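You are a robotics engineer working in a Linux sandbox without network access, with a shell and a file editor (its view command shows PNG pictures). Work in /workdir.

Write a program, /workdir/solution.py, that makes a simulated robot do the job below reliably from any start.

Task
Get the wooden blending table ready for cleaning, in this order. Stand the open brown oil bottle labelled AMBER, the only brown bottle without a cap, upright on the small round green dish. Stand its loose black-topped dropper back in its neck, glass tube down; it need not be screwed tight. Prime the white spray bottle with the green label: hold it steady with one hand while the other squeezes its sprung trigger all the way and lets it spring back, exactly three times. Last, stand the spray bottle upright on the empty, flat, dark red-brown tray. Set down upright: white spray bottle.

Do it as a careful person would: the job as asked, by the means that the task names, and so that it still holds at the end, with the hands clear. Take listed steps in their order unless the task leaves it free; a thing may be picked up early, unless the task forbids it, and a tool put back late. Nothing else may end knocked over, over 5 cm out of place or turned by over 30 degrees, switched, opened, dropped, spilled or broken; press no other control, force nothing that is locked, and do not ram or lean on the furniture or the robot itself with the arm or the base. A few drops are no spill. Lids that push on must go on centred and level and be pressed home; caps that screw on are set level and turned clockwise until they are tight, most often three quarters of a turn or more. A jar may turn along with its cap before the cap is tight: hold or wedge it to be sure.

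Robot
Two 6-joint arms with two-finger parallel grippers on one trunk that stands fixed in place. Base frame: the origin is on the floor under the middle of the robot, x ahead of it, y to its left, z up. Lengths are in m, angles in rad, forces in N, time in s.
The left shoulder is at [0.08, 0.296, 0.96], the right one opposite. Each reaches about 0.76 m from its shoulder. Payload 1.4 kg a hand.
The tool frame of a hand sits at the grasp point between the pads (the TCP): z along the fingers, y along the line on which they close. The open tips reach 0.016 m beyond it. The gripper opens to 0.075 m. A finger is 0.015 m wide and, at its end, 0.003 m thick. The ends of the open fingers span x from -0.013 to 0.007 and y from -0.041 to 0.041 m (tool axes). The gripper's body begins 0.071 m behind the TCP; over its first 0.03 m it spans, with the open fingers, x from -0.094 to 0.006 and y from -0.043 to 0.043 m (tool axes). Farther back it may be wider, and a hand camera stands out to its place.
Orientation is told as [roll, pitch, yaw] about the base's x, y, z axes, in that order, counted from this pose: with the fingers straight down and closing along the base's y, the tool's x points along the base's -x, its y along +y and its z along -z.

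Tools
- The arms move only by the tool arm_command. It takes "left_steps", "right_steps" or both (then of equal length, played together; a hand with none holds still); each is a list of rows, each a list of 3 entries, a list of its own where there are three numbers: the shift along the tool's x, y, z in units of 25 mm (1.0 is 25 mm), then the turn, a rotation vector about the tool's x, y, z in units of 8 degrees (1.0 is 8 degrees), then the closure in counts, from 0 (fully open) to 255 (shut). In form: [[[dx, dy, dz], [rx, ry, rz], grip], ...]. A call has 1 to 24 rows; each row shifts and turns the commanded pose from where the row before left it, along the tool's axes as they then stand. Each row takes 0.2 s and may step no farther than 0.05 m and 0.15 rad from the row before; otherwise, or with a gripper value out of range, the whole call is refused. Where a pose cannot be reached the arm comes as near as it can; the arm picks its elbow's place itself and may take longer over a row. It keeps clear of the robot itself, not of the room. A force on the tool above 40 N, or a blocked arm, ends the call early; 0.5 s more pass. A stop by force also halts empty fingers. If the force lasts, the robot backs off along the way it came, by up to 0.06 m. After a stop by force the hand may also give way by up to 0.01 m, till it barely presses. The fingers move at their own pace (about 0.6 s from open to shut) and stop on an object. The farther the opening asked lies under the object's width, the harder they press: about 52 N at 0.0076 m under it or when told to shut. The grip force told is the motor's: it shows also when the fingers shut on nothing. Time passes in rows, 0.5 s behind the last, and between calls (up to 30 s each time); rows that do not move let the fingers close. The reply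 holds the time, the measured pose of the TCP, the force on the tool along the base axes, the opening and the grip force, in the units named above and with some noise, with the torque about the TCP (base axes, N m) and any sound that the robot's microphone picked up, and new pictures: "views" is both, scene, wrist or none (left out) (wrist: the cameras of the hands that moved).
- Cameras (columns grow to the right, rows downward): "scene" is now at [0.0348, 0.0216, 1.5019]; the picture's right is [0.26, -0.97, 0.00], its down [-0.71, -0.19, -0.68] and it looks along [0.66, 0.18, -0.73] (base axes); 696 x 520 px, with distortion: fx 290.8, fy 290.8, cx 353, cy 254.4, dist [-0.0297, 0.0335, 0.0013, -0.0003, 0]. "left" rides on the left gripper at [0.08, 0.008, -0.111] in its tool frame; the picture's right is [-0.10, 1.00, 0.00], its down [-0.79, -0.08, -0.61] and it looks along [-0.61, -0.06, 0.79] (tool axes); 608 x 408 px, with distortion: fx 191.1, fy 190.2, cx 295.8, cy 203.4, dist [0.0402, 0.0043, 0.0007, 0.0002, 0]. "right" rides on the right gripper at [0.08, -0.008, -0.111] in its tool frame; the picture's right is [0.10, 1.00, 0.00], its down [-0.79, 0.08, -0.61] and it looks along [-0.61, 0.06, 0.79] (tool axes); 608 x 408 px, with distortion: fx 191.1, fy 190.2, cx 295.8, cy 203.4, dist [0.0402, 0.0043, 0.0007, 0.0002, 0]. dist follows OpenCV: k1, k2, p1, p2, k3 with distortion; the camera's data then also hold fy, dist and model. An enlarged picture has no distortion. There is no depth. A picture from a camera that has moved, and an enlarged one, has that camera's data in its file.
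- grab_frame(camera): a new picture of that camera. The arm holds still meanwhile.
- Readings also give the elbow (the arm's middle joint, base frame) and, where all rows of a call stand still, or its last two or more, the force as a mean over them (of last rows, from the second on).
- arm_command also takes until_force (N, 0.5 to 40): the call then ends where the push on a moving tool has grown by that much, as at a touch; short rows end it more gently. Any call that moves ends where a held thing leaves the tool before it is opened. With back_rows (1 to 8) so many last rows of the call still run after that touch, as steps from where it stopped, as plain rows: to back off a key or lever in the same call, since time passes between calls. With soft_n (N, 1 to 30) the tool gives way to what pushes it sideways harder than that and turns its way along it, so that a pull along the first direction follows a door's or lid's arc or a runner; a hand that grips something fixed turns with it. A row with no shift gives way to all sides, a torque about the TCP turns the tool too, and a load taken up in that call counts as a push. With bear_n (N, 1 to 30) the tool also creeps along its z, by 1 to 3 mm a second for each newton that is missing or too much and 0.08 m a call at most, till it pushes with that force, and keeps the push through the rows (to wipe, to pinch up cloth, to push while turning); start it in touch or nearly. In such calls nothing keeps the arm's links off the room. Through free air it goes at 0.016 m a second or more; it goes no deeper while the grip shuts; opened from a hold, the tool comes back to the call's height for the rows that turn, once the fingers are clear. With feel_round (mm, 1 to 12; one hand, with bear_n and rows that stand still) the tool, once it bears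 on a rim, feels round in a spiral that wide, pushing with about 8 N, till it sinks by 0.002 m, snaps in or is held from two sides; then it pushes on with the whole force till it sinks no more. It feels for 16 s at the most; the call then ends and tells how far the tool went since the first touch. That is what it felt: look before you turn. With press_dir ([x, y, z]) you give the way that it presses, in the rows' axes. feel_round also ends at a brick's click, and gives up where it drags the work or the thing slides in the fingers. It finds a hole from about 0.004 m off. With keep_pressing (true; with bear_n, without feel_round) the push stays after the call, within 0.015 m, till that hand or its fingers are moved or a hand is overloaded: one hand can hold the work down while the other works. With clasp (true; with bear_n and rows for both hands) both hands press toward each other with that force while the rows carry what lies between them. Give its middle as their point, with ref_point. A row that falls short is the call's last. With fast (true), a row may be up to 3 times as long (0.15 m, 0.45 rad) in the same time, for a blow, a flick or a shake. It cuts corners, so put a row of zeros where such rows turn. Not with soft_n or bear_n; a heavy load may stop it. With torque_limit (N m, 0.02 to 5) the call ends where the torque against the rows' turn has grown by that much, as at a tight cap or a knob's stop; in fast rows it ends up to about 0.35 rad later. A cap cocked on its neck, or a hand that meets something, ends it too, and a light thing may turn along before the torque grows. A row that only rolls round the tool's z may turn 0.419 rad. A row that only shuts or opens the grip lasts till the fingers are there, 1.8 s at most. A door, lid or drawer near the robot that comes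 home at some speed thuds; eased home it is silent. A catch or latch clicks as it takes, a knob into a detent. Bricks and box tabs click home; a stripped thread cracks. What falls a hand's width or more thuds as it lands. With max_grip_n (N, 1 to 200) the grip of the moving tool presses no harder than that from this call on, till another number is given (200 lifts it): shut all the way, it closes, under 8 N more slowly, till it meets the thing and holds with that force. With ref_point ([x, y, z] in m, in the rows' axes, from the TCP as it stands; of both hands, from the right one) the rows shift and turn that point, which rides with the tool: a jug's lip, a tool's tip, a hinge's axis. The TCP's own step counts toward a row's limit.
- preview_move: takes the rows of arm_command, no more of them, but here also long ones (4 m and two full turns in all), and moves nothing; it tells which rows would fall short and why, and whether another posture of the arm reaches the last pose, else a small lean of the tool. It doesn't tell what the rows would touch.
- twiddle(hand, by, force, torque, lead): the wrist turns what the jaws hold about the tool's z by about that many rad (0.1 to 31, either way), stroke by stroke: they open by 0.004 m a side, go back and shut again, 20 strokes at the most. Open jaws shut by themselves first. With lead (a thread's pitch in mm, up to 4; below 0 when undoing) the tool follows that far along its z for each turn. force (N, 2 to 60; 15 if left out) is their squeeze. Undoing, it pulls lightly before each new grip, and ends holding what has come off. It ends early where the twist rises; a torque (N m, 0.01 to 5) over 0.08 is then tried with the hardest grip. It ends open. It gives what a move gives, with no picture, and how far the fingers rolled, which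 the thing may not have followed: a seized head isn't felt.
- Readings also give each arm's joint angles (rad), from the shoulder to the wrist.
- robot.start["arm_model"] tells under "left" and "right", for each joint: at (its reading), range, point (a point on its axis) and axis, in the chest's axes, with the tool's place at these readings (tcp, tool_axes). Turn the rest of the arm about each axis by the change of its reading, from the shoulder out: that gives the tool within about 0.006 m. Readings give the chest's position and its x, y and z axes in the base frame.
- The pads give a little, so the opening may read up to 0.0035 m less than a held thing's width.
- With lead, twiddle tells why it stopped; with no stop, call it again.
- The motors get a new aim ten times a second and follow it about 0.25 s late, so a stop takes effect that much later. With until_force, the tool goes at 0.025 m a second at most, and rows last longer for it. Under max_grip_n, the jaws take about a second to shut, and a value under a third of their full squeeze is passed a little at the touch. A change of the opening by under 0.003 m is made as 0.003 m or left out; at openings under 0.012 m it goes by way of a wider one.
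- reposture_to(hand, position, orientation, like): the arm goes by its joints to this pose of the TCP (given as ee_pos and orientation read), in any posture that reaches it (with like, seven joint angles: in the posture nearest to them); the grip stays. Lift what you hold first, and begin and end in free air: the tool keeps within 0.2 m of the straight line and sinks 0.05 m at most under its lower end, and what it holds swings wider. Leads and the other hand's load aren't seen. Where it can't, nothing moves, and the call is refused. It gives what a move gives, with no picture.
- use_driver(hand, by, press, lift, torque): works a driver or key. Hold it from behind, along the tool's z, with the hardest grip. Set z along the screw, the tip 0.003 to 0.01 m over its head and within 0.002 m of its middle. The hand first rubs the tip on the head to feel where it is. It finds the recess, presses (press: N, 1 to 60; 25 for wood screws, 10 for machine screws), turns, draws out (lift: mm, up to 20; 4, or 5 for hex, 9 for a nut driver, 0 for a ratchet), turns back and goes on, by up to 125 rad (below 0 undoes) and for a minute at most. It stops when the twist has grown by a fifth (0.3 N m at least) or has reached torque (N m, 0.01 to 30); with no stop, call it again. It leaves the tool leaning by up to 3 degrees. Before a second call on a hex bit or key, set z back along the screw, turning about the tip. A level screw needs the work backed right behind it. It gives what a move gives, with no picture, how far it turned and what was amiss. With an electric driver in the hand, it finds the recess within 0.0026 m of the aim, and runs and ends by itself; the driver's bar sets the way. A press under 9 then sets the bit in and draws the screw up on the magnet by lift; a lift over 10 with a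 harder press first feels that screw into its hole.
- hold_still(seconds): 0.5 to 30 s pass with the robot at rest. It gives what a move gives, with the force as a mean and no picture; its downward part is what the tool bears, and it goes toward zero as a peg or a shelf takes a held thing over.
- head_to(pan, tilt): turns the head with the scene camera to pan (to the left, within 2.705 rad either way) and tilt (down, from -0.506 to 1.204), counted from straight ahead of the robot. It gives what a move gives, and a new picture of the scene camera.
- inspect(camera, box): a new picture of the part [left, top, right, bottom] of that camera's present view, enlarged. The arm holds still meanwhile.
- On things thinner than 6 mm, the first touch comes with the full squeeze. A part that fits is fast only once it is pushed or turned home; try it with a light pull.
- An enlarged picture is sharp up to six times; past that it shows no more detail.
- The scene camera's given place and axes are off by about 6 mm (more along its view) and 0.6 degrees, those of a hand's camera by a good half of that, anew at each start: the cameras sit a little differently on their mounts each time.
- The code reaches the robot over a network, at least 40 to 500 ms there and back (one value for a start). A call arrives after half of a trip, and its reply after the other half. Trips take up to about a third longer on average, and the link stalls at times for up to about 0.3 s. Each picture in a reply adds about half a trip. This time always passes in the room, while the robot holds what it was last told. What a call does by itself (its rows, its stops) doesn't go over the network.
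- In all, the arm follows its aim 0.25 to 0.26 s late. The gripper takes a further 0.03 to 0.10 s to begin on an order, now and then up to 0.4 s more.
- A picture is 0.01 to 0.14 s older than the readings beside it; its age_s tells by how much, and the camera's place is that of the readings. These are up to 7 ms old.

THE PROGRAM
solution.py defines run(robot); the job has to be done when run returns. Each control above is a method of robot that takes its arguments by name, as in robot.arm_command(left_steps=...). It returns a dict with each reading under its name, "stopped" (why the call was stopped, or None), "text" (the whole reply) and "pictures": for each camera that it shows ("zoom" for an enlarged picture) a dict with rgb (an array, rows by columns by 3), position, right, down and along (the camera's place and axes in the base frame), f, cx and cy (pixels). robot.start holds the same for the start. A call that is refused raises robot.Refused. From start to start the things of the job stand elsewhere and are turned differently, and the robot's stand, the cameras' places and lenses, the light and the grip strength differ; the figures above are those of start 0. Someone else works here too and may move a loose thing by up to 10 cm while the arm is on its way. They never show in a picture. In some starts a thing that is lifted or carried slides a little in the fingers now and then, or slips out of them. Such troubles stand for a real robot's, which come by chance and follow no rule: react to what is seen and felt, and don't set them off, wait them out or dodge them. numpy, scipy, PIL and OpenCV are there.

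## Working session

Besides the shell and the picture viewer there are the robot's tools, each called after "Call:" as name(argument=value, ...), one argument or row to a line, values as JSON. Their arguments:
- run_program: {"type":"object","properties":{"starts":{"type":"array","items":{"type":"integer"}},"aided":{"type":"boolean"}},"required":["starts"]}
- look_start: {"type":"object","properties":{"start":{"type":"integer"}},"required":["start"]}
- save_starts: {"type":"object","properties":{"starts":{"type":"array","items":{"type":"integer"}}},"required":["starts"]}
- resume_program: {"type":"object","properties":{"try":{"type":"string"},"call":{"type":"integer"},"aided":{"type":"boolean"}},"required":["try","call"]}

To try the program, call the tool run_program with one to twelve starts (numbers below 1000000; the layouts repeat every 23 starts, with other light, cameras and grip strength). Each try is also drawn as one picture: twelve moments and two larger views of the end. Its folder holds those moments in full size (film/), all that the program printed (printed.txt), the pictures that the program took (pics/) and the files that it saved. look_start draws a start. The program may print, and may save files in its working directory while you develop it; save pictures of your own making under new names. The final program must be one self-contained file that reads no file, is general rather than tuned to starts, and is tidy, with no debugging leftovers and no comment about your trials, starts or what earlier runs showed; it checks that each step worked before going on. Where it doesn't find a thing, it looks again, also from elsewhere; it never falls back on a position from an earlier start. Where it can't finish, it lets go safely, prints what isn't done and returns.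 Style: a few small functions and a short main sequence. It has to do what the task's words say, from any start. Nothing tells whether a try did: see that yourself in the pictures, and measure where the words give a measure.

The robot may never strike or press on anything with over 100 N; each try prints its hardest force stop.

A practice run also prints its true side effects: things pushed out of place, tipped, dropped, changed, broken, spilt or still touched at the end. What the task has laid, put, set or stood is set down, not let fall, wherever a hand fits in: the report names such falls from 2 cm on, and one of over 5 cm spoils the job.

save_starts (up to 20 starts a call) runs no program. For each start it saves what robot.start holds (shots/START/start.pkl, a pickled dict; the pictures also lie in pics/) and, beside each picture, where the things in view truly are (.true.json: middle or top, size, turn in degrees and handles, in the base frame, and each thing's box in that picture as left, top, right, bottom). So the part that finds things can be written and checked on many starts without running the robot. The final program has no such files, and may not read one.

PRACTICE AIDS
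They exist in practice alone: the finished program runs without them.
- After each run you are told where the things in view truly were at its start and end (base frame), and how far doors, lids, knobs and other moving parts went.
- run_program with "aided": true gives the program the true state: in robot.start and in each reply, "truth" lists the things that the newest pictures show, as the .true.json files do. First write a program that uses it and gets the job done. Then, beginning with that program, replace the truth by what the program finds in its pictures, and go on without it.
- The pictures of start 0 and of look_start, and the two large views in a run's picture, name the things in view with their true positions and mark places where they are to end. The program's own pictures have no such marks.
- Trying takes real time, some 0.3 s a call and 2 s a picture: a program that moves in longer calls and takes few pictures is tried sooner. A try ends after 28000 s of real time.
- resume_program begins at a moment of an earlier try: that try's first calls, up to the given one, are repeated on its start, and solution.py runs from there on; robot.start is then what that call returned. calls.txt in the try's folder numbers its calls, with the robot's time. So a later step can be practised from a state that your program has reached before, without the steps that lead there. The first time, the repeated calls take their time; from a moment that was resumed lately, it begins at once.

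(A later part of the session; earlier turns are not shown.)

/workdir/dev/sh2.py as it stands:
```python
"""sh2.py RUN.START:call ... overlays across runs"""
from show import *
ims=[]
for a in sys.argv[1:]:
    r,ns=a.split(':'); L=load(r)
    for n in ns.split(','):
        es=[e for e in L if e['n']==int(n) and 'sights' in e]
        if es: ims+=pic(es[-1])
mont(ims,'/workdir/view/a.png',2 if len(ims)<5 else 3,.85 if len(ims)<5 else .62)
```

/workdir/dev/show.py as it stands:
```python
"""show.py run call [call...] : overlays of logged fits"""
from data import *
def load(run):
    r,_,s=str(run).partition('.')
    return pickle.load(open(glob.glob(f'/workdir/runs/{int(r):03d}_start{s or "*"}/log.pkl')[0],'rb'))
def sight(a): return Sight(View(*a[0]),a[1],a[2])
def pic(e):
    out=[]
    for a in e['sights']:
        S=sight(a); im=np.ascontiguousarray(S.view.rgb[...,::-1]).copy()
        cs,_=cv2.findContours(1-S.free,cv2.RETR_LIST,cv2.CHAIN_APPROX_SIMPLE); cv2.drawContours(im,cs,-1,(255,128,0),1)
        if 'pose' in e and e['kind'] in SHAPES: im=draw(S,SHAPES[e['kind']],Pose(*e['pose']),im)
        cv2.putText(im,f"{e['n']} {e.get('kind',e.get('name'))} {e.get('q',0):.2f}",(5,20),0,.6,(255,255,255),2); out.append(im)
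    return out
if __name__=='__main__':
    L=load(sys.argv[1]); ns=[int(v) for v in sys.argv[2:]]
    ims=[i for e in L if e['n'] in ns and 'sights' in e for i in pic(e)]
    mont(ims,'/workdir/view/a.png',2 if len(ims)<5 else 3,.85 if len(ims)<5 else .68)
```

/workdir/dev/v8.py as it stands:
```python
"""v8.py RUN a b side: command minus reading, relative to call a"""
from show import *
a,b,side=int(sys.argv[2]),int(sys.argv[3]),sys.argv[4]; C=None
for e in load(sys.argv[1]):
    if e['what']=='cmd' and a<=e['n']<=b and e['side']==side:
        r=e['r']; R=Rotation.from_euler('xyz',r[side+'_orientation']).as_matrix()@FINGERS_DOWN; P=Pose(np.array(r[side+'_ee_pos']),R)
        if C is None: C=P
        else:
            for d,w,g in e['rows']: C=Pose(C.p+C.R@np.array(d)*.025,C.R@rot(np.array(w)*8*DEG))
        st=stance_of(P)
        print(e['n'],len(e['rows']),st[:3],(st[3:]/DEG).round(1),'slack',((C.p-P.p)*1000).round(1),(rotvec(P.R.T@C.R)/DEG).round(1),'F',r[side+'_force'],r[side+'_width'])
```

Call:
run_program(
  starts=[23000,105134,187268,269402,351536,433670,515804,597938,680072,762206,844340,926474],
  aided=true,
)

```text
start 23000: the program ran to its end; ended at 451 s after 364 calls; force stops 0; side effects: none; picture: runs/038_start23000/film.png
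truly, at the start (base frame, m): dropper bottle middle [0.741, 0.193, 0.977], turned -72.0 degrees; card dish middle [0.442, 0.272, 0.935], turned -78.0 degrees; dropper cap middle [0.57, 0.4, 0.985], turned -90.0 degrees; trigger bottle of glass cleaner middle [0.501, 0.116, 1.065], turned -165.0 degrees; card tray middle [0.483, -0.057, 0.936], turned 99.0 degrees; dropper bottle middle [0.712, 0.357, 0.977], turned -43.0 degrees
truly, at the end (base frame, m): dropper bottle middle [0.449, 0.271, 0.981], turned -71.0 degrees; card dish middle [0.442, 0.272, 0.935], turned -78.0 degrees; dropper cap middle [0.449, 0.271, 1.01], turned -110.0 degrees; trigger bottle of glass cleaner middle [0.483, -0.056, 1.071], turned -85.0 degrees; spray bottle trigger middle [0.48, -0.02, 1.161], turned to -0.0 degrees (shut 0.0, open 20.0); card tray middle [0.483, -0.057, 0.936], turned 99.0 degrees
truly, parts that move: spray bottle trigger turns from 0 (shut) to 20 (open) degrees: -0 at the start, -0 to 20 on the way, -0 at the end
the spray bottle is not in the middle of the tray
Done.

start 105134: the program ran to its end; ended at 414 s after 379 calls; force stops 0; side effects: none; picture: runs/038_start105134/film.png
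truly, at the start (base frame, m): dropper bottle middle [0.639, 0.292, 0.977], turned 92.0 degrees; card dish middle [0.507, 0.285, 0.935], turned 94.0 degrees; dropper cap middle [0.57, 0.4, 0.985], turned -90.0 degrees; trigger bottle of glass cleaner middle [0.588, 0.124, 1.065], turned -8.0 degrees; spray bottle trigger middle [0.551, 0.13, 1.155], turned to -0.0 degrees (shut 0.0, open 20.0); card tray middle [0.56, -0.098, 0.936], turned 35.0 degrees; dropper bottle middle [0.712, 0.357, 0.977], turned -43.0 degrees; dropper cap middle [0.712, 0.357, 1.004], turned -43.0 degrees; dropper bottle middle [0.718, 0.406, 0.977], turned -133.0 degrees; dropper cap middle [0.718, 0.406, 1.004], turned -133.0 degrees; dropper bottle middle [0.718, 0.459, 0.977], turned 72.0 degrees
truly, at the end (base frame, m): dropper bottle middle [0.508, 0.285, 0.981], turned 82.0 degrees; card dish middle [0.507, 0.285, 0.935], turned 94.0 degrees; dropper cap middle [0.508, 0.285, 1.01], turned -92.0 degrees; trigger bottle of glass cleaner middle [0.553, -0.098, 1.071], turned 35.0 degrees; spray bottle trigger middle [0.523, -0.119, 1.161], turned to -0.0 degrees (shut 0.0, open 20.0); card tray middle [0.56, -0.098, 0.936], turned 35.0 degrees
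truly, parts that move: spray bottle trigger turns from 0 (shut) to 20 (open) degrees: -0 at the start, -0 to 20 on the way, -0 at the end
Done.

start 187268: the program ran to its end; ended at 415 s after 339 calls; force stops 0; side effects: none; picture: runs/038_start187268/film.png
truly, at the start (base frame, m): dropper bottle middle [0.593, 0.134, 0.977], turned 99.0 degrees; card dish middle [0.44, 0.108, 0.935], turned 85.0 degrees; dropper cap middle [0.57, 0.3, 0.985], turned -90.0 degrees; trigger bottle of glass cleaner middle [0.465, 0.011, 1.065], turned -11.0 degrees; spray bottle trigger middle [0.429, 0.018, 1.155], turned to -0.0 degrees (shut 0.0, open 20.0); card tray middle [0.621, -0.106, 0.936], turned 91.0 degrees; dropper bottle middle [0.712, 0.257, 0.977], turned -43.0 degrees; dropper bottle middle [0.718, 0.306, 0.977], turned -133.0 degrees; dropper bottle middle [0.718, 0.359, 0.977], turned 72.0 degrees; dropper cap middle [0.712, 0.257, 1.004], turned -43.0 degrees; dropper bottle middle [0.677, 0.501, 0.977], turned -126.0 degrees; dropper cap middle [0.718, 0.306, 1.004], turned -133.0 degrees; dropper cap middle [0.718, 0.359, 1.004], turned 72.0 degrees; blotter stand middle [0.74, -0.25, 0.95], turned -90.0 degrees; dropper cap middle [0.677, 0.501, 1.004], turned -126.0 degrees
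truly, at the end (base frame, m): dropper bottle middle [0.44, 0.106, 0.981], turned 39.0 degrees; card dish middle [0.44, 0.108, 0.935], turned 85.0 degrees; dropper cap middle [0.44, 0.106, 1.01], turned 175.0 degrees; trigger bottle of glass cleaner middle [0.613, -0.104, 1.071], turned -86.0 degrees; spray bottle trigger middle [0.611, -0.068, 1.161], turned to -0.0 degrees (shut 0.0, open 20.0); card tray middle [0.621, -0.106, 0.936], turned 91.0 degrees
truly, parts that move: spray bottle trigger turns from 0 (shut) to 20 (open) degrees: -0 at the start, -0 to 20 on the way, -0 at the end
Done.

start 269402: the program ran to its end; ended at 376 s after 394 calls; force stops 0; side effects: none; picture: runs/038_start269402/film.png
truly, at the start (base frame, m): dropper bottle middle [0.599, 0.249, 0.977], turned -165.0 degrees; card dish middle [0.517, 0.355, 0.935], turned -138.0 degrees; trigger bottle of glass cleaner middle [0.409, 0.195, 1.065], turned 136.0 degrees; spray bottle trigger middle [0.435, 0.17, 1.155], turned to -0.0 degrees (shut 0.0, open 20.0); card tray middle [0.584, -0.074, 0.936], turned 96.0 degrees; dropper cap middle [0.662, 0.407, 1.004], turned -43.0 degrees; dropper bottle middle [0.662, 0.407, 0.977], turned -43.0 degrees; dropper bottle middle [0.668, 0.456, 0.977], turned -133.0 degrees; dropper cap middle [0.668, 0.509, 1.004], turned 72.0 degrees
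truly, at the end (base frame, m): dropper bottle middle [0.522, 0.356, 0.981], turned -161.0 degrees; card dish middle [0.517, 0.355, 0.935], turned -138.0 degrees; dropper cap middle [0.522, 0.356, 1.01], turned -91.0 degrees; trigger bottle of glass cleaner middle [0.576, -0.075, 1.071], turned 92.0 degrees; spray bottle trigger middle [0.577, -0.112, 1.161], turned to -0.0 degrees (shut 0.0, open 20.0); card tray middle [0.584, -0.074, 0.936], turned 96.0 degrees; dropper cap middle [0.662, 0.407, 1.004], turned -43.0 degrees
truly, parts that move: spray bottle trigger turns from 0 (shut) to 20 (open) degrees: -0 at the start, -0 to 20 on the way, -0 at the end; balance power switch turns from -10 (shut) to 10 (open) degrees: -10 at the start, -10 to -10 on the way, -10 at the end
the left hand has lost its hold
Done.

start 351536: the program ran to its end; ended at 422 s after 324 calls; force stops 0; side effects: none; picture: runs/038_start351536/film.png
truly, at the start (base frame, m): dropper bottle middle [0.683, 0.208, 0.977], turned -175.0 degrees; card dish middle [0.451, 0.244, 0.935], turned 49.0 degrees; dropper cap middle [0.57, 0.45, 0.985], turned -90.0 degrees; trigger bottle of glass cleaner middle [0.583, 0.142, 1.065], turned 7.0 degrees; spray bottle trigger middle [0.546, 0.137, 1.155], turned to -0.0 degrees (shut 0.0, open 20.0); card tray middle [0.521, -0.023, 0.936], turned -65.0 degrees; dropper bottle middle [0.712, 0.407, 0.977], turned -43.0 degrees; dropper cap middle [0.712, 0.407, 1.004], turned -43.0 degrees; dropper bottle middle [0.718, 0.456, 0.977], turned -133.0 degrees
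truly, at the end (base frame, m): dropper bottle middle [0.456, 0.244, 0.981], turned 178.0 degrees; card dish middle [0.451, 0.244, 0.935], turned 49.0 degrees; dropper cap middle [0.456, 0.244, 1.01], turned -127.0 degrees; trigger bottle of glass cleaner middle [0.518, -0.022, 1.071], turned -61.0 degrees; spray bottle trigger middle [0.5, 0.01, 1.161], turned to -0.0 degrees (shut 0.0, open 20.0); card tray middle [0.521, -0.023, 0.936], turned -65.0 degrees
truly, parts that move: spray bottle trigger turns from 0 (shut) to 20 (open) degrees: -0 at the start, -0 to 20 on the way, -0 at the end
Done.

start 433670: the program ran to its end; ended at 452 s after 368 calls; force stops 1, the hardest at 68 N; side effects: none; picture: runs/038_start433670/film.png
truly, at the start (base frame, m): dropper bottle middle [0.686, 0.277, 0.977], turned -20.0 degrees; card dish middle [0.566, 0.356, 0.935], turned 63.0 degrees; dropper cap middle [0.57, 0.45, 0.985], turned -90.0 degrees; trigger bottle of glass cleaner middle [0.488, 0.178, 1.065], turned 176.0 degrees; spray bottle trigger middle [0.525, 0.175, 1.155], turned to -0.0 degrees (shut 0.0, open 20.0); card tray middle [0.616, -0.089, 0.936], turned -107.0 degrees; dropper bottle middle [0.712, 0.407, 0.977], turned -43.0 degrees; dropper cap middle [0.712, 0.407, 1.004], turned -43.0 degrees; dropper bottle middle [0.718, 0.456, 0.977], turned -133.0 degrees
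truly, at the end (base frame, m): dropper bottle middle [0.571, 0.359, 0.981], turned -20.0 degrees; card dish middle [0.566, 0.356, 0.935], turned 64.0 degrees; dropper cap middle [0.571, 0.359, 1.01], turned -104.0 degrees; trigger bottle of glass cleaner middle [0.611, -0.093, 1.071], turned 74.0 degrees; spray bottle trigger middle [0.601, -0.128, 1.161], turned to -0.0 degrees (shut 0.0, open 20.0); card tray middle [0.616, -0.089, 0.936], turned -108.0 degrees
truly, parts that move: spray bottle trigger turns from 0 (shut) to 20 (open) degrees: -0 at the start, -0 to 20 on the way, -0 at the end; balance power switch turns from -10 (shut) to 10 (open) degrees: -10 at the start, -10 to -10 on the way, -10 at the end
the left arm was stopped: stopped in row 4 (left hand): the force on the tool passed its limit at 68 N (the readings are from after the stop); the commanded pose is now the measured one
the spray came to rest too high
Done.

start 515804: the program ran to its end; ended at 272 s after 274 calls; force stops 0; side effects: none; picture: runs/038_start515804/film.png
truly, at the start (base frame, m): dropper bottle middle [0.618, 0.122, 0.977], turned 52.0 degrees; card dish middle [0.511, 0.182, 0.935], turned 8.0 degrees; dropper cap middle [0.57, 0.3, 0.985], turned -90.0 degrees; trigger bottle of glass cleaner middle [0.464, 0.016, 1.065], turned 35.0 degrees; spray bottle trigger middle [0.434, -0.005, 1.155], turned to -0.0 degrees (shut 0.0, open 20.0); card tray middle [0.544, -0.254, 0.936], turned -139.0 degrees; dropper bottle middle [0.712, 0.257, 0.977], turned -43.0 degrees; dropper bottle middle [0.718, 0.306, 0.977], turned -133.0 degrees; dropper bottle middle [0.718, 0.359, 0.977], turned 72.0 degrees; dropper bottle middle [0.677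, 0.501, 0.977], turned -126.0 degrees; dropper cap middle [0.712, 0.257, 1.004], turned -43.0 degrees; dropper cap middle [0.718, 0.306, 1.004], turned -133.0 degrees; dropper cap middle [0.718, 0.359, 1.004], turned 72.0 degrees; dropper cap middle [0.677, 0.501, 1.004], turned -126.0 degrees; blotter stand middle [0.74, -0.25, 0.95], turned -90.0 degrees
truly, at the end (base frame, m): dropper bottle middle [0.512, 0.183, 0.981], turned 70.0 degrees; card dish middle [0.511, 0.182, 0.935], turned 8.0 degrees; dropper cap middle [0.512, 0.183, 1.01], turned -109.0 degrees; trigger bottle of glass cleaner middle [0.539, -0.255, 1.071], turned 42.0 degrees; spray bottle trigger middle [0.512, -0.279, 1.161], turned to -0.0 degrees (shut 0.0, open 20.0); card tray middle [0.544, -0.254, 0.936], turned -139.0 degrees
truly, parts that move: spray bottle trigger turns from 0 (shut) to 20 (open) degrees: -0 at the start, -0 to 20 on the way, -0 at the end; balance power switch turns from -10 (shut) to 10 (open) degrees: -10 at the start, -10 to -10 on the way, -10 at the end
Done.

start 597938: the program ran to its end; ended at 413 s after 349 calls; force stops 0; side effects: none; picture: runs/038_start597938/film.png
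truly, at the start (base frame, m): dropper bottle middle [0.661, 0.189, 0.977], turned 40.0 degrees; card dish middle [0.518, 0.297, 0.935], turned -33.0 degrees; dropper cap middle [0.57, 0.4, 0.985], turned -90.0 degrees; trigger bottle of glass cleaner middle [0.462, 0.143, 1.065], turned -134.0 degrees; spray bottle trigger middle [0.487, 0.169, 1.155], turned to -0.0 degrees (shut 0.0, open 20.0); card tray middle [0.544, -0.174, 0.936], turned -124.0 degrees; dropper bottle middle [0.712, 0.357, 0.977], turned -43.0 degrees; dropper cap middle [0.712, 0.357, 1.004], turned -43.0 degrees; dropper bottle middle [0.718, 0.406, 0.977], turned -133.0 degrees; dropper cap middle [0.718, 0.406, 1.004], turned -133.0 degrees; dropper bottle middle [0.718, 0.459, 0.977], turned 72.0 degrees
truly, at the end (base frame, m): dropper bottle middle [0.525, 0.298, 0.981], turned 50.0 degrees; card dish middle [0.518, 0.297, 0.935], turned -33.0 degrees; dropper cap middle [0.525, 0.298, 1.01], turned -83.0 degrees; trigger bottle of glass cleaner middle [0.546, -0.172, 1.071], turned -125.0 degrees; spray bottle trigger middle [0.567, -0.142, 1.161], turned to -0.0 degrees (shut 0.0, open 20.0); card tray middle [0.544, -0.174, 0.936], turned -124.0 degrees
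truly, parts that move: spray bottle trigger turns from 0 (shut) to 20 (open) degrees: -0 at the start, -0 to 20 on the way, -0 at the end; balance power switch turns from -10 (shut) to 10 (open) degrees: -10 at the start, -10 to -10 on the way, -10 at the end
Done.

start 680072: the program ran to its end; ended at 467 s after 377 calls; force stops 0; side effects: none; picture: runs/038_start680072/film.png
truly, at the start (base frame, m): dropper bottle middle [0.694, -0.048, 0.977], turned -124.0 degrees; card dish middle [0.503, 0.049, 0.935], turned 104.0 degrees; dropper cap middle [0.57, 0.2, 0.985], turned -90.0 degrees; trigger bottle of glass cleaner middle [0.482, -0.095, 1.065], turned 168.0 degrees; card tray middle [0.497, -0.347, 0.936], turned 113.0 degrees; dropper bottle middle [0.677, 0.401, 0.977], turned -126.0 degrees; dropper cap middle [0.677, 0.401, 1.004], turned -126.0 degrees; dropper bottle middle [0.681, 0.455, 0.977], turned 167.0 degrees; dropper bottle middle [0.718, 0.259, 0.977], turned 72.0 degrees; dropper cap middle [0.681, 0.455, 1.004], turned 167.0 degrees; dropper bottle middle [0.718, 0.206, 0.977], turned -133.0 degrees; dropper cap middle [0.718, 0.259, 1.004], turned 72.0 degrees; dropper bottle middle [0.712, 0.157, 0.977], turned -43.0 degrees; dropper cap middle [0.718, 0.206, 1.004], turned -133.0 degrees
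truly, at the end (base frame, m): dropper bottle middle [0.505, 0.051, 0.981], turned -105.0 degrees; card dish middle [0.503, 0.049, 0.935], turned 104.0 degrees; dropper cap middle [0.505, 0.051, 1.01], turned -140.0 degrees; trigger bottle of glass cleaner middle [0.5, -0.349, 1.071], turned 114.0 degrees; spray bottle trigger middle [0.514, -0.382, 1.161], turned to -0.0 degrees (shut 0.0, open 20.0); card tray middle [0.497, -0.347, 0.936], turned 113.0 degrees
truly, parts that move: spray bottle trigger turns from 0 (shut) to 20 (open) degrees: -0 at the start, -0 to 20 on the way, -0 at the end
Done.

start 762206: the program ran to its end; ended at 365 s after 355 calls; force stops 0; side effects: none; picture: runs/038_start762206/film.png
truly, at the start (base frame, m): dropper bottle middle [0.673, 0.177, 0.977], turned -136.0 degrees; card dish middle [0.418, 0.333, 0.935], turned -137.0 degrees; trigger bottle of glass cleaner middle [0.466, 0.123, 1.065], turned 32.0 degrees; spray bottle trigger middle [0.435, 0.103, 1.155], turned to -0.0 degrees (shut 0.0, open 20.0); card tray middle [0.554, -0.151, 0.936], turned -171.0 degrees; dropper cap middle [0.662, 0.357, 1.004], turned -43.0 degrees; dropper bottle middle [0.662, 0.357, 0.977], turned -43.0 degrees; dropper cap middle [0.668, 0.406, 1.004], turned -133.0 degrees; dropper bottle middle [0.668, 0.406, 0.977], turned -133.0 degrees; dropper cap middle [0.668, 0.459, 1.004], turned 72.0 degrees; dropper bottle middle [0.668, 0.459, 0.977], turned 72.0 degrees; dropper cap middle [0.627, 0.601, 1.004], turned -126.0 degrees; dropper bottle middle [0.627, 0.601, 0.977], turned -126.0 degrees
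truly, at the end (base frame, m): dropper bottle middle [0.426, 0.327, 0.981], turned -139.0 degrees; card dish middle [0.418, 0.333, 0.935], turned -137.0 degrees; dropper cap middle [0.426, 0.327, 1.01], turned -128.0 degrees; trigger bottle of glass cleaner middle [0.551, -0.152, 1.071], turned 7.0 degrees; spray bottle trigger middle [0.514, -0.157, 1.161], turned to -0.0 degrees (shut 0.0, open 20.0); card tray middle [0.554, -0.151, 0.936], turned -171.0 degrees
truly, parts that move: spray bottle trigger turns from 0 (shut) to 20 (open) degrees: -0 at the start, -0 to 20 on the way, -0 at the end; balance power switch turns from -10 (shut) to 10 (open) degrees: -10 at the start, -10 to -10 on the way, -10 at the end
the spray bottle is not in the middle of the tray
Done.

start 844340: the program ran to its end; ended at 250 s after 272 calls; force stops 0; side effects: none; picture: runs/038_start844340/film.png
truly, at the start (base frame, m): dropper bottle middle [0.636, 0.187, 0.977], turned -33.0 degrees; card dish middle [0.431, 0.185, 0.935], turned -167.0 degrees; dropper cap middle [0.57, 0.3, 0.985], turned -90.0 degrees; trigger bottle of glass cleaner middle [0.433, 0.012, 1.065], turned 35.0 degrees; spray bottle trigger middle [0.403, -0.009, 1.155], turned to -0.0 degrees (shut 0.0, open 20.0); card tray middle [0.609, -0.127, 0.936], turned 57.0 degrees; dropper bottle middle [0.677, 0.501, 0.977], turned -126.0 degrees; dropper cap middle [0.677, 0.501, 1.004], turned -126.0 degrees; dropper bottle middle [0.718, 0.359, 0.977], turned 72.0 degrees; dropper bottle middle [0.681, 0.555, 0.977], turned 167.0 degrees; dropper bottle middle [0.718, 0.306, 0.977], turned -133.0 degrees; dropper bottle middle [0.712, 0.257, 0.977], turned -43.0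 degrees; blotter stand middle [0.74, -0.25, 0.95], turned -90.0 degrees; dropper cap middle [0.718, 0.359, 1.004], turned 72.0 degrees
truly, at the end (base frame, m): dropper bottle middle [0.435, 0.173, 0.981], turned -73.0 degrees; card dish middle [0.431, 0.184, 0.935], turned -167.0 degrees; dropper cap middle [0.435, 0.173, 1.01], turned -179.0 degrees; trigger bottle of glass cleaner middle [0.608, -0.128, 1.071], turned 58.0 degrees; spray bottle trigger middle [0.589, -0.159, 1.161], turned to -0.0 degrees (shut 0.0, open 20.0); card tray middle [0.609, -0.127, 0.936], turned 57.0 degrees
truly, parts that move: spray bottle trigger turns from 0 (shut) to 20 (open) degrees: -0 at the start, -0 to 20 on the way, -0 at the end
Done.

start 926474: the program ran to its end; ended at 402 s after 473 calls; force stops 0; side effects: none; picture: runs/038_start926474/film.png
truly, at the start (base frame, m): dropper bottle middle [0.644, 0.179, 0.977], turned -80.0 degrees; card dish middle [0.455, 0.234, 0.935], turned -131.0 degrees; dropper cap middle [0.57, 0.3, 0.985], turned -90.0 degrees; trigger bottle of glass cleaner middle [0.562, 0.023, 1.065], turned 103.0 degrees; spray bottle trigger middle [0.57, -0.013, 1.155], turned to -0.0 degrees (shut 0.0, open 20.0); card tray middle [0.473, -0.235, 0.936], turned 3.0 degrees; dropper bottle middle [0.712, 0.257, 0.977], turned -43.0 degrees; dropper bottle middle [0.718, 0.306, 0.977], turned -133.0 degrees; dropper bottle middle [0.718, 0.359, 0.977], turned 72.0 degrees; dropper bottle middle [0.677, 0.501, 0.977], turned -126.0 degrees; dropper cap middle [0.712, 0.257, 1.004], turned -43.0 degrees; dropper cap middle [0.718, 0.306, 1.004], turned -133.0 degrees; dropper cap middle [0.718, 0.359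, 1.004], turned 72.0 degrees; dropper cap middle [0.677, 0.501, 1.004], turned -126.0 degrees
truly, at the end (base frame, m): dropper bottle middle [0.461, 0.227, 0.981], turned -89.0 degrees; card dish middle [0.455, 0.234, 0.935], turned -131.0 degrees; dropper cap middle [0.461, 0.227, 1.01], turned -100.0 degrees; trigger bottle of glass cleaner middle [0.47, -0.237, 1.071], turned 2.0 degrees; spray bottle trigger middle [0.434, -0.239, 1.161], turned to -0.0 degrees (shut 0.0, open 20.0); card tray middle [0.473, -0.235, 0.936], turned 3.0 degrees
truly, parts that move: spray bottle trigger turns from 0 (shut) to 20 (open) degrees: -0 at the start, -0 to 20 on the way, -0 at the end
the tube missed the neck
the tube missed the neck
the tube missed the neck
the tube missed the neck
Done.
```

```bash
cd /workdir && grep -n -E "PLAN|SETBACK|shut|lower|TEXT [^c]" runs/038_start433670/log.txt | cut -c1-170; echo; grep -n -E "PLAN|SETBACK|shut|lower|TEXT [^c]" runs/038_start269402/log.txt | cut -c1-170
```

```text
36:#26 t19 PLAN spray -> None left z0.065 p20 h-4->-45 [0.484 0.171] [ 0.48 -0.09]
41:#39 t44 shut left 0.0561 42.8 shift [ -1.2 -10.   -6.8] turn [-1.2  1.1  1.6]
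42:#50 t56 TEXT None stopped in row 4 (left hand): the force on the tool passed its limit at 68 N (the readings are from after the stop); the commanded pose is now the me
43:#50 t56 SETBACK the left arm was stopped: stopped in row 4 (left hand): the force on the tool passed its limit at 68 N (the readings are from after the stop); the comm
74:#78 t87 lower from [ 2.1 -7.4 44. ]
75:#82 t97 SETBACK the spray came to rest too high
76:#82 t97 lowered to [ 12.4 -11.7   0. ]
92:#114 t130 lower from [ 0.7 -0.4 12.2]
93:#116 t137 lowered to [-8.1 10.4  0. ]
100:#127 t150 PLAN bottle -> dish left z0.056 p25 h10->10 [0.686 0.272] [0.565 0.35 ]
104:#145 t178 shut left 0.043 16.2 shift [  5.  -11.1  -2.1] turn [-1.1  1.7  0.9]
116:#171 t203 lower from [-1.1  0.2 19.8]
117:#174 t208 lowered to [ 4.2  1.7 -0. ]
124:#185 t219 PLAN dropper -> bottle left z0.076 p30 h0->-10 [0.569 0.445] [0.572 0.355]
129:#199 t242 shut left 0.0271 16.5 shift [  4.6 -10.6  -1. ] turn [-0.6  2.  -0.2]
172:#268 t318 shut left 0.0564 42.6 shift [-0.1 -5.  -5.1] turn [-1.5  1.8  1.1]
179:#283 t338 shut right 0.0522 54.1 shift [ 1.1 -1.1 -2.1] turn [0.6 1.1 2.7]
183:#287 t341 shut right 0.0522 54.0 shift [ 1.1 -1.1 -2.1] turn [0.6 1.1 2.7]
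187:#291 t345 shut right 0.0504 47.6 shift [ 1.1 -1.1 -2.1] turn [0.6 1.1 2.7]
195:#307 t371 PLAN spray -> tray right z0.187 p0 h33->-23 [ 0.453 -0.079] [ 0.614 -0.093]
200:#319 t390 shut right 0.0306 43.2 shift [ 5.1 -1.4  1. ] turn [0.7 1.6 1.9]
233:#351 t424 lower from [ 2.7 -1.1 14.5]
234:#355 t434 lowered to [ 1.6 -1.3  0. ]

36:#26 t14 PLAN spray -> None left z0.187 p0 h-14->-45 [0.401 0.198] [ 0.46 -0.18]
41:#43 t36 shut left 0.0317 45.2 shift [-10.9   1.   -0.6] turn [ 0.2 -1.  -0.1]
77:#79 t68 lower from [ 1.9  3.1 10.6]
78:#82 t76 lowered to [-2.6  1.5  0. ]
85:#92 t87 PLAN bottle -> dish left z0.056 p35 h350->370 [0.596 0.251] [0.514 0.355]
90:#107 t104 shut left 0.0418 20.7 shift [-4.1  3.5  0.7] turn [ 0.1  0.1 -0.5]
101:#126 t113 lower from [-2.7 -0.7 20.3]
102:#129 t117 lowered to [3.5 0.9 0. ]
109:#140 t127 PLAN dropper -> bottle left z0.076 p40 h-0->-10 [0.514 0.447] [0.518 0.356]
114:#156 t144 shut left 0.027 17.0 shift [-8.5 -1.   1.2] turn [ 0.3 -0.3 -0.8]
162:#235 t206 shut left 0.0565 42.4 shift [-14.6  14.4  -3.6] turn [-0.5  0.3 -0.3]
169:#249 t220 shut right 0.0526 50.7 shift [-5.2  9.2 -2.4] turn [-0.4  1.6 -3.4]
173:#253 t223 shut right 0.0522 50.5 shift [-5.2  9.2 -2.4] turn [-0.4  1.6 -3.4]
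177:#257 t226 shut right 0.0522 50.4 shift [-5.2  9.2 -2.4] turn [-0.4  1.6 -3.4]
185:#272 t245 PLAN spray -> tray left z0.187 p0 h-45->-55 [ 0.452 -0.175] [ 0.578 -0.068]
190:#288 t265 shut left 0.031 43.3 shift [-6.8  8.3 -2.3] turn [0.2 0.3 0.8]
191:#300 t276 SETBACK the left hand has lost its hold
198:#312 t290 PLAN spray -> tray left z0.187 p0 h-14->-55 [ 0.452 -0.173] [ 0.577 -0.067]
203:#330 t313 shut left 0.031 45.1 shift [-9.8  5.8 -4.5] turn [ 0.1 -0.5  0.6]
238:#378 t356 lower from [-0.5  2.  16.5]
239:#382 t364 lowered to [-0.7  0.8  0. ]
```

```bash
cd /workdir/dev && python v8.py 38.433670 38 84 left | cut -c1-170; sed -n 44,76p ../runs/038_start433670/log.txt | grep -E "fit|SETB" | awk 'NR%4==0' | cut -c1-130; python - <<'E'
from show import *
for e in load('38.433670'):
    if 'truth' in e and 39<=e['n']<=84 and e['what']=='locate': print(e['n'], [(t['centre'],t['tilt'],t['yaw']) for t in e['truth']['spray']])
E
python v8.py 38.269402 288 303 left | cut -c1-170
```

```text
38 5 [0.474 0.178 1.006] [-4.6 19. ] slack [0. 0. 0.] [0. 0. 0.] F [-3.4, 1.2, -1.0] 0.075
39 1 [0.475 0.177 1.008] [-4.8 18.7] slack [-1.5  0.8 -2.1] [-0.3  0.3 -0.1] F [-1.8, -0.8, 1.4] 0.0561
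40 2 [0.475 0.176 1.01 ] [-4.8 19.9] slack [-0.9  1.4  8.3] [-0.2 -0.8 -0.3] F [-0.4, 1.0, -6.4] 0.0561
41 2 [0.474 0.178 1.01 ] [-4.8 20.3] slack [ 0.7  0.7 17.8] [-0.  -2.5 -0.7] F [0.7, -0.9, -6.0] 0.0561
42 1 [0.473 0.178 1.011] [-4.9 20.6] slack [ 3.4 -0.6 26.6] [ 0.2 -4.4 -1.2] F [-0.2, -0.6, -7.0] 0.0561
43 2 [0.473 0.178 1.012] [-4.8 20.6] slack [ 6.  -1.3 34.9] [ 0.3 -6.3 -1.7] F [4.4, -2.0, -6.2] 0.0561
44 2 [0.473 0.178 1.012] [-4.8 20.4] slack [ 8.3 -2.6 43. ] [ 0.5 -8.  -2.2] F [2.7, -1.2, -5.2] 0.0561
45 1 [0.473 0.176 1.012] [-5.1 20.3] slack [11.1 -1.9 50.6] [ 0.3 -9.7 -2.8] F [2.9, -0.9, -5.3] 0.0561
46 1 [0.474 0.178 1.012] [-4.8 20.2] slack [13.2 -2.9 58.2] [  0.5 -11.2  -3.1] F [4.6, -2.2, -3.2] 0.0561
47 1 [0.473 0.177 1.012] [-4.8 20. ] slack [15.4 -3.1 65.7] [  0.7 -12.5  -3.6] F [3.9, -3.1, -5.7] 0.0561
48 1 [0.474 0.178 1.013] [-4.9 19.8] slack [16.9 -3.6 72.4] [  0.7 -13.7  -4. ] F [-3.2, -0.7, -10.0] 0.0561
49 1 [0.475 0.178 1.015] [-4.9 19.5] slack [17.8 -4.1 77.7] [  0.7 -14.5  -4.2] F [-1.7, -0.1, -8.6] 0.0561
50 4 [0.482 0.174 1.053] [-5.  16.3] slack [11.3 -1.1 77.5] [  0.4 -12.1  -3.6] F [1.6, 0.4, 0.1] 0.0575
51 2 [0.482 0.175 1.054] [-4.9 17. ] slack [ 9.3 -0.8 88.1] [  0.6 -12.8  -3.8] F [-0.3, -0.7, -1.5] 0.0529
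52 2 [0.48  0.174 1.054] [-4.9 18.3] slack [ 9.5  0.1 98.2] [  0.8 -14.8  -4.3] F [-1.3, 1.2, -5.1] 0.0529
53 2 [0.48  0.174 1.055] [-5.  18.2] slack [  9.6   1.  108.3] [  1.  -16.7  -4.9] F [-2.1, 1.3, -3.5] 0.0529
54 2 [0.481 0.176 1.055] [-4.9 18.3] slack [  9.3  -0.1 117.6] [  1.2 -18.7  -5.4] F [4.2, -3.1, -1.7] 0.0529
55 2 [0.48  0.175 1.056] [-4.8 18.3] slack [  9.6  -0.5 126.9] [  1.6 -20.6  -6. ] F [1.6, -2.0, -4.4] 0.0529
56 2 [0.48  0.175 1.056] [-5.  18.1] slack [  9.9  -0.4 135.9] [  1.7 -22.5  -6.4] F [1.8, -0.2, -3.3] 0.0529
57 2 [0.482 0.174 1.058] [-5.  17.5] slack [  9.    0.2 142.8] [  1.7 -23.8  -6.8] F [0.0, -0.2, -6.0] 0.0529
58 1 [0.484 0.174 1.062] [-4.9 16.3] slack [  5.7   1.  144.9] [  1.8 -23.8  -6.9] F [0.1, -0.1, -7.2] 0.0529
59 2 [0.483 0.173 1.056] [-5.1 15.7] slack [  7.1   1.1 141. ] [  1.6 -23.3  -6.8] F [3.2, -0.6, -4.2] 0.0529
62 5 [0.494 0.121 1.056] [-14.5  15.4] slack [  8.4  -4.2 147.7] [  1.8 -23.5  -3.7] F [-4.4, 2.8, -9.9] 0.0529
65 6 [0.498 0.055 1.057] [-25.6  15.9] slack [  6.8  -6.9 152.5] [  1.3 -22.9  -0. ] F [-1.7, 2.7, -6.9] 0.0529
68 6 [ 0.489 -0.013  1.057] [-36.3  17. ] slack [  7.1  -6.7 153.9] [  0.2 -22.1   2.9] F [-2.6, 1.3, -6.6] 0.0529
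71 6 [ 0.477 -0.075  1.058] [-45.2  17.5] slack [  3.   -9.2 154.3] [  0.3 -21.1   5.4] F [-4.9, 4.4, -9.1] 0.0529
74 3 [ 0.475 -0.084  1.056] [-47.2  13.9] slack [  4.8  -6.4 128.9] [ -0.4 -17.4   5.6] F [0.9, 0.3, -1.4] 0.0529
75 3 [ 0.474 -0.085  1.056] [-47.   12.6] slack [  6.4  -2.7 103.9] [ -1.  -12.7   4.9] F [4.9, -3.1, 1.1] 0.0529
76 3 [ 0.473 -0.085  1.057] [-46.9  16.1] slack [  6.9  -6.6 127.7] [ -1.1 -16.2   5.2] F [-4.0, 5.0, -6.0] 0.0529
79 8 [ 0.475 -0.086  1.054] [-47.   12.6] slack [10.6 -2.1 92.3] [ -1.6 -11.3   4.8] F [1.8, 0.1, 2.7] 0.0529
80 7 [ 0.475 -0.085  1.053] [-46.7  12. ] slack [13.4  1.7 57.3] [-2.2 -5.9  4.3] F [0.0, -0.3, 7.6] 0.0529
81 7 [ 0.475 -0.085  1.055] [-46.5  16. ] slack [11.8 -2.3 90.7] [ -2.1 -10.    4.6] F [-4.7, 4.0, -3.4] 0.0529
82 8 [ 0.478 -0.085  1.053] [-46.3  11.6] slack [17.7  1.7 53.5] [-2.3 -5.8  4.6] F [-0.8, -1.4, 9.9] 0.0529
83 2 [ 0.478 -0.085  1.054] [-46.5  11.7] slack [15.4  2.6 64.7] [-2.5 -5.8  4.6] F [-3.6, 0.9, 1.9] 0.0529
84 2 [ 0.478 -0.084  1.054] [-46.3  13.1] slack [13.8  2.3 75.9] [-2.6 -7.3  4.7] F [-3.4, 1.7, -2.2] 0.0529
#61 t68   fit spray q0.33 -guess [-59.2  -5.3  -2.4] -true [-24.6 -17.9  39.6] lean 3.7/3 yaw 2/-5
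#64 t71   fit spray q0.32 -guess [-59.4   6.5 -14.9] -true [-14.  -12.9  27.3] lean 8.2/3 yaw -4/-15
#67 t74   fit spray q0.25 -guess [ -4.5   4.8 -15.2] -true [  5.2 -15.9  27.8] lean 5.6/4 yaw -20/-26
#70 t78   fit spray q0.29 -guess [-64.4  26.5   5.9] -true [-35.3  -9.5  46.7] lean 6.4/5 yaw -29/-37
#73 t81   fit spray q0.28 -guess [ 35.8  -4.6 -53.3] -true [ 43.8 -30.1 -11.7] lean 3.1/5 yaw -37/-45
#78 t87   fit spray q0.14 -guess [-10.2   6.9   3. ] -true [  5.7 -22.7  44.9] lean 0.7/4 yaw -37/-47
61 [([0.467, 0.177, 1.067], 3, 175.0)]
64 [([0.478, 0.129, 1.066], 3, 165.0)]
67 [([0.486, 0.066, 1.067], 4, 154.0)]
70 [([0.478, 0.001, 1.068], 5, 143.0)]
73 [([0.47, -0.06, 1.068], 5, 135.0)]
78 [([0.465, -0.069, 1.067], 4, 133.0)]
288 1 [ 0.463 -0.188  1.121] [-45.1  -0.6] slack [0. 0. 0.] [0. 0. 0.] F [-2.8, 2.5, 0.2] 0.031
289 2 [ 0.464 -0.187  1.122] [-45.1   0.8] slack [-0.  -0.7 11.6] [ 0.  -1.5 -0.1] F [-3.1, 3.5, -1.8] 0.031
290 2 [ 0.462 -0.188  1.122] [-45.2   1.4] slack [ 1.1 -0.4 23. ] [-0.1 -3.5 -0.2] F [-3.6, 4.4, -2.1] 0.031
291 2 [ 0.464 -0.187  1.122] [-45.1   1.4] slack [ 0.4 -1.5 33.9] [-0.1 -5.6 -0.4] F [-7.3, 7.8, -6.3] 0.031
292 2 [ 0.463 -0.19   1.123] [-45.1   1.1] slack [ 0.5  0.2 44.4] [-0.1 -7.4 -0.7] F [-2.9, 3.7, -1.0] 0.031
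293 2 [ 0.464 -0.189  1.123] [-45.1   1.1] slack [ 0.   1.5 54.5] [-0.1 -9.1 -0.9] F [-6.1, 7.7, -5.8] 0.031
294 2 [ 0.464 -0.19   1.123] [-45.1   1. ] slack [-0.2  3.1 64.3] [ -0.1 -10.8  -1.1] F [-4.7, 4.7, -5.3] 0.031
295 1 [ 0.464 -0.189  1.124] [-45.1   0.9] slack [-0.7  4.4 73.4] [ -0.1 -12.4  -1.4] F [-2.2, 1.4, -3.4] 0.031
296 1 [ 0.465 -0.189  1.125] [-45.    0.7] slack [-2.2  5.3 82.1] [ -0.1 -13.8  -1.6] F [-1.5, 2.0, -5.4] 0.031
297 1 [ 0.465 -0.19   1.125] [-45.    0.4] slack [-3.2  6.8 90.2] [ -0.  -14.8  -1.9] F [1.1, 0.2, -4.7] 0.031
298 1 [ 0.466 -0.189  1.125] [-45.    0.3] slack [-5.4  7.7 98.2] [  0.  -15.7  -2.2] F [-1.1, 2.0, -5.9] 0.031
299 1 [ 0.465 -0.19   1.127] [-45.   0.] slack [ -6.9   9.6 105. ] [  0.2 -16.4  -2.2] F [-0.4, 2.2, -6.2] 0.031
300 1 [ 0.461 -0.184  1.207] [-45.3 -12.1] slack [-4.3  5.6 31.1] [ 0.1 -4.9 -0.9] F [1.1, 0.9, 0.8] 0.0241
301 6 [ 0.461 -0.184  1.206] [-45.3 -12.1] slack [0.4 0.3 1.7] [-0.1 -0.1 -0. ] F [0.2, -0.1, 1.0] 0.0238
302 1 [ 0.461 -0.185  1.206] [-45.5 -12.1] slack [0.6 0.6 1.7] [-0.3 -0.1 -0. ] F [-0.8, 0.3, 0.2] 0.0558
303 9 [ 0.437 -0.163  1.124] [-45.6 -11.3] slack [-3.   5.4  7.9] [-0.5 -0.9 -0. ] F [3.4, -4.5, 0.6] 0.0558
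```

```bash
cd /workdir && grep -H "TEXT.*stopped\|TEXT None" runs/0{2,3}*/log.txt | sed 's/runs\///; s/log.txt://; s/TEXT None//; s/(the readings.*//; s/; the commanded.*//' | cut -c1-150; cd dev; python sh2.py 38.433670:61,67,73,78; python - <<'E'
from show import *
Q=[]
for d in sorted(glob.glob('/workdir/runs/03[1248]_*/log.pkl')):
    L=pickle.load(open(d,'rb')); last={}
    for e in L:
        if e['what']=='fit' and e['kind']=='spray' and abs(e['spread'][3]-.08)<1e-6: last[e['n']]=e
    for n,e in last.items():
        Q.append((round(e['q'],2),d.split('/')[3][1:],n,round(1000*(e['truth']['spray'][0]['centre'][2]-.135-e['guess'][0][2]))))
q=np.array([x[0] for x in Q]); print(len(q),np.percentile(q,[0,1,5,10,25,50,95])); print(sorted(Q)[:24]); print(sorted(Q,key=lambda x:x[3])[:16])
E
```

```text
021_start8/#32 t40  stopped in row 2 (left hand): the held thing left the tool
021_start8/#55 t69  stopped in row 6 (left hand): the arm was blocked
021_start8/#73 t90  stopped in row 5 (left hand): the arm was blocked
021_start8/#93 t113  stopped in row 7 (left hand): the arm was blocked
021_start8/#119 t143  stopped in row 8 (left hand): the arm was blocked
021_start8/#144 t172  stopped in row 6 (left hand): the arm was blocked
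021_start8/#168 t199  stopped in row 6 (left hand): the arm was blocked
022_start13/#79 t95  stopped in row 2 (left hand): the held thing left the tool
022_start8/#38 t44  stopped in row 4 (right hand): the held thing left the tool
023_start17/#411 t440  stopped in row 4 (left hand): the held thing left the tool
023_start22/#267 t397  stopped in row 4 (right hand): the held thing left the tool
023_start22/#409 t618  stopped in row 4 (right hand): the held thing left the tool
026_start48/#37 t42  stopped in row 3 (left hand): the held thing left the tool
027_start40/#110 t104  stopped in row 1 (right hand): the held thing left the tool
027_start43/#39 t47  stopped in row 5 (left hand): the held thing left the tool
031_start55/#140 t151  stopped in row 2 (left hand): the held thing left the tool
032_start61/#40 t52  stopped in row 5 (left hand): the held thing left the tool
032_start68/#252 t234  stopped in row 4 (right hand): the held thing left the tool
038_start433670/#50 t56  stopped in row 4 (left hand): the force on the tool passed its limit at 68 N 
312 [0.14  0.293 0.64  0.69  0.75  0.81  0.89 ]
[(0.14, '38_start433670', 78, -42), (0.25, '38_start433670', 67, -44), (0.28, '38_start433670', 73, -42), (0.29, '38_start433670', 70, -42), (0.32, '38_start433670', 64, -44), (0.33, '38_start433670', 61, -42), (0.47, '38_start269402', 344, -2), (0.54, '32_start59', 312, -1), (0.58, '32_start59', 308, 1), (0.58, '32_start63', 413, 4), (0.6, '32_start67', 343, 4), (0.61, '32_start67', 66, 1), (0.62, '32_start67', 346, 1), (0.62, '32_start68', 68, -2), (0.64, '32_start66', 247, -6), (0.64, '32_start68', 65, -6), (0.64, '38_start433670', 342, 1), (0.65, '32_start63', 416, 3), (0.65, '32_start67', 73, 2), (0.65, '32_start67', 349, 2), (0.65, '32_start68', 62, -5), (0.66, '32_start63',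 430, 4), (0.66, '32_start63', 437, 2), (0.66, '34_start65', 285, 1)]
[(0.32, '38_start433670', 64, -44), (0.25, '38_start433670', 67, -44), (0.33, '38_start433670', 61, -42), (0.29, '38_start433670', 70, -42), (0.28, '38_start433670', 73, -42), (0.14, '38_start433670', 78, -42), (0.85, '32_start57', 277, -28), (0.85, '38_start762206', 295, -27), (0.89, '32_start58', 55, -10), (0.7, '32_start61', 82, -8), (0.79, '38_start762206', 339, -8), (0.86, '32_start58', 68, -7), (0.64, '32_start66', 247, -6), (0.73, '32_start68', 59, -6), (0.64, '32_start68', 65, -6), (0.74, '38_start269402', 347, -6)]
```

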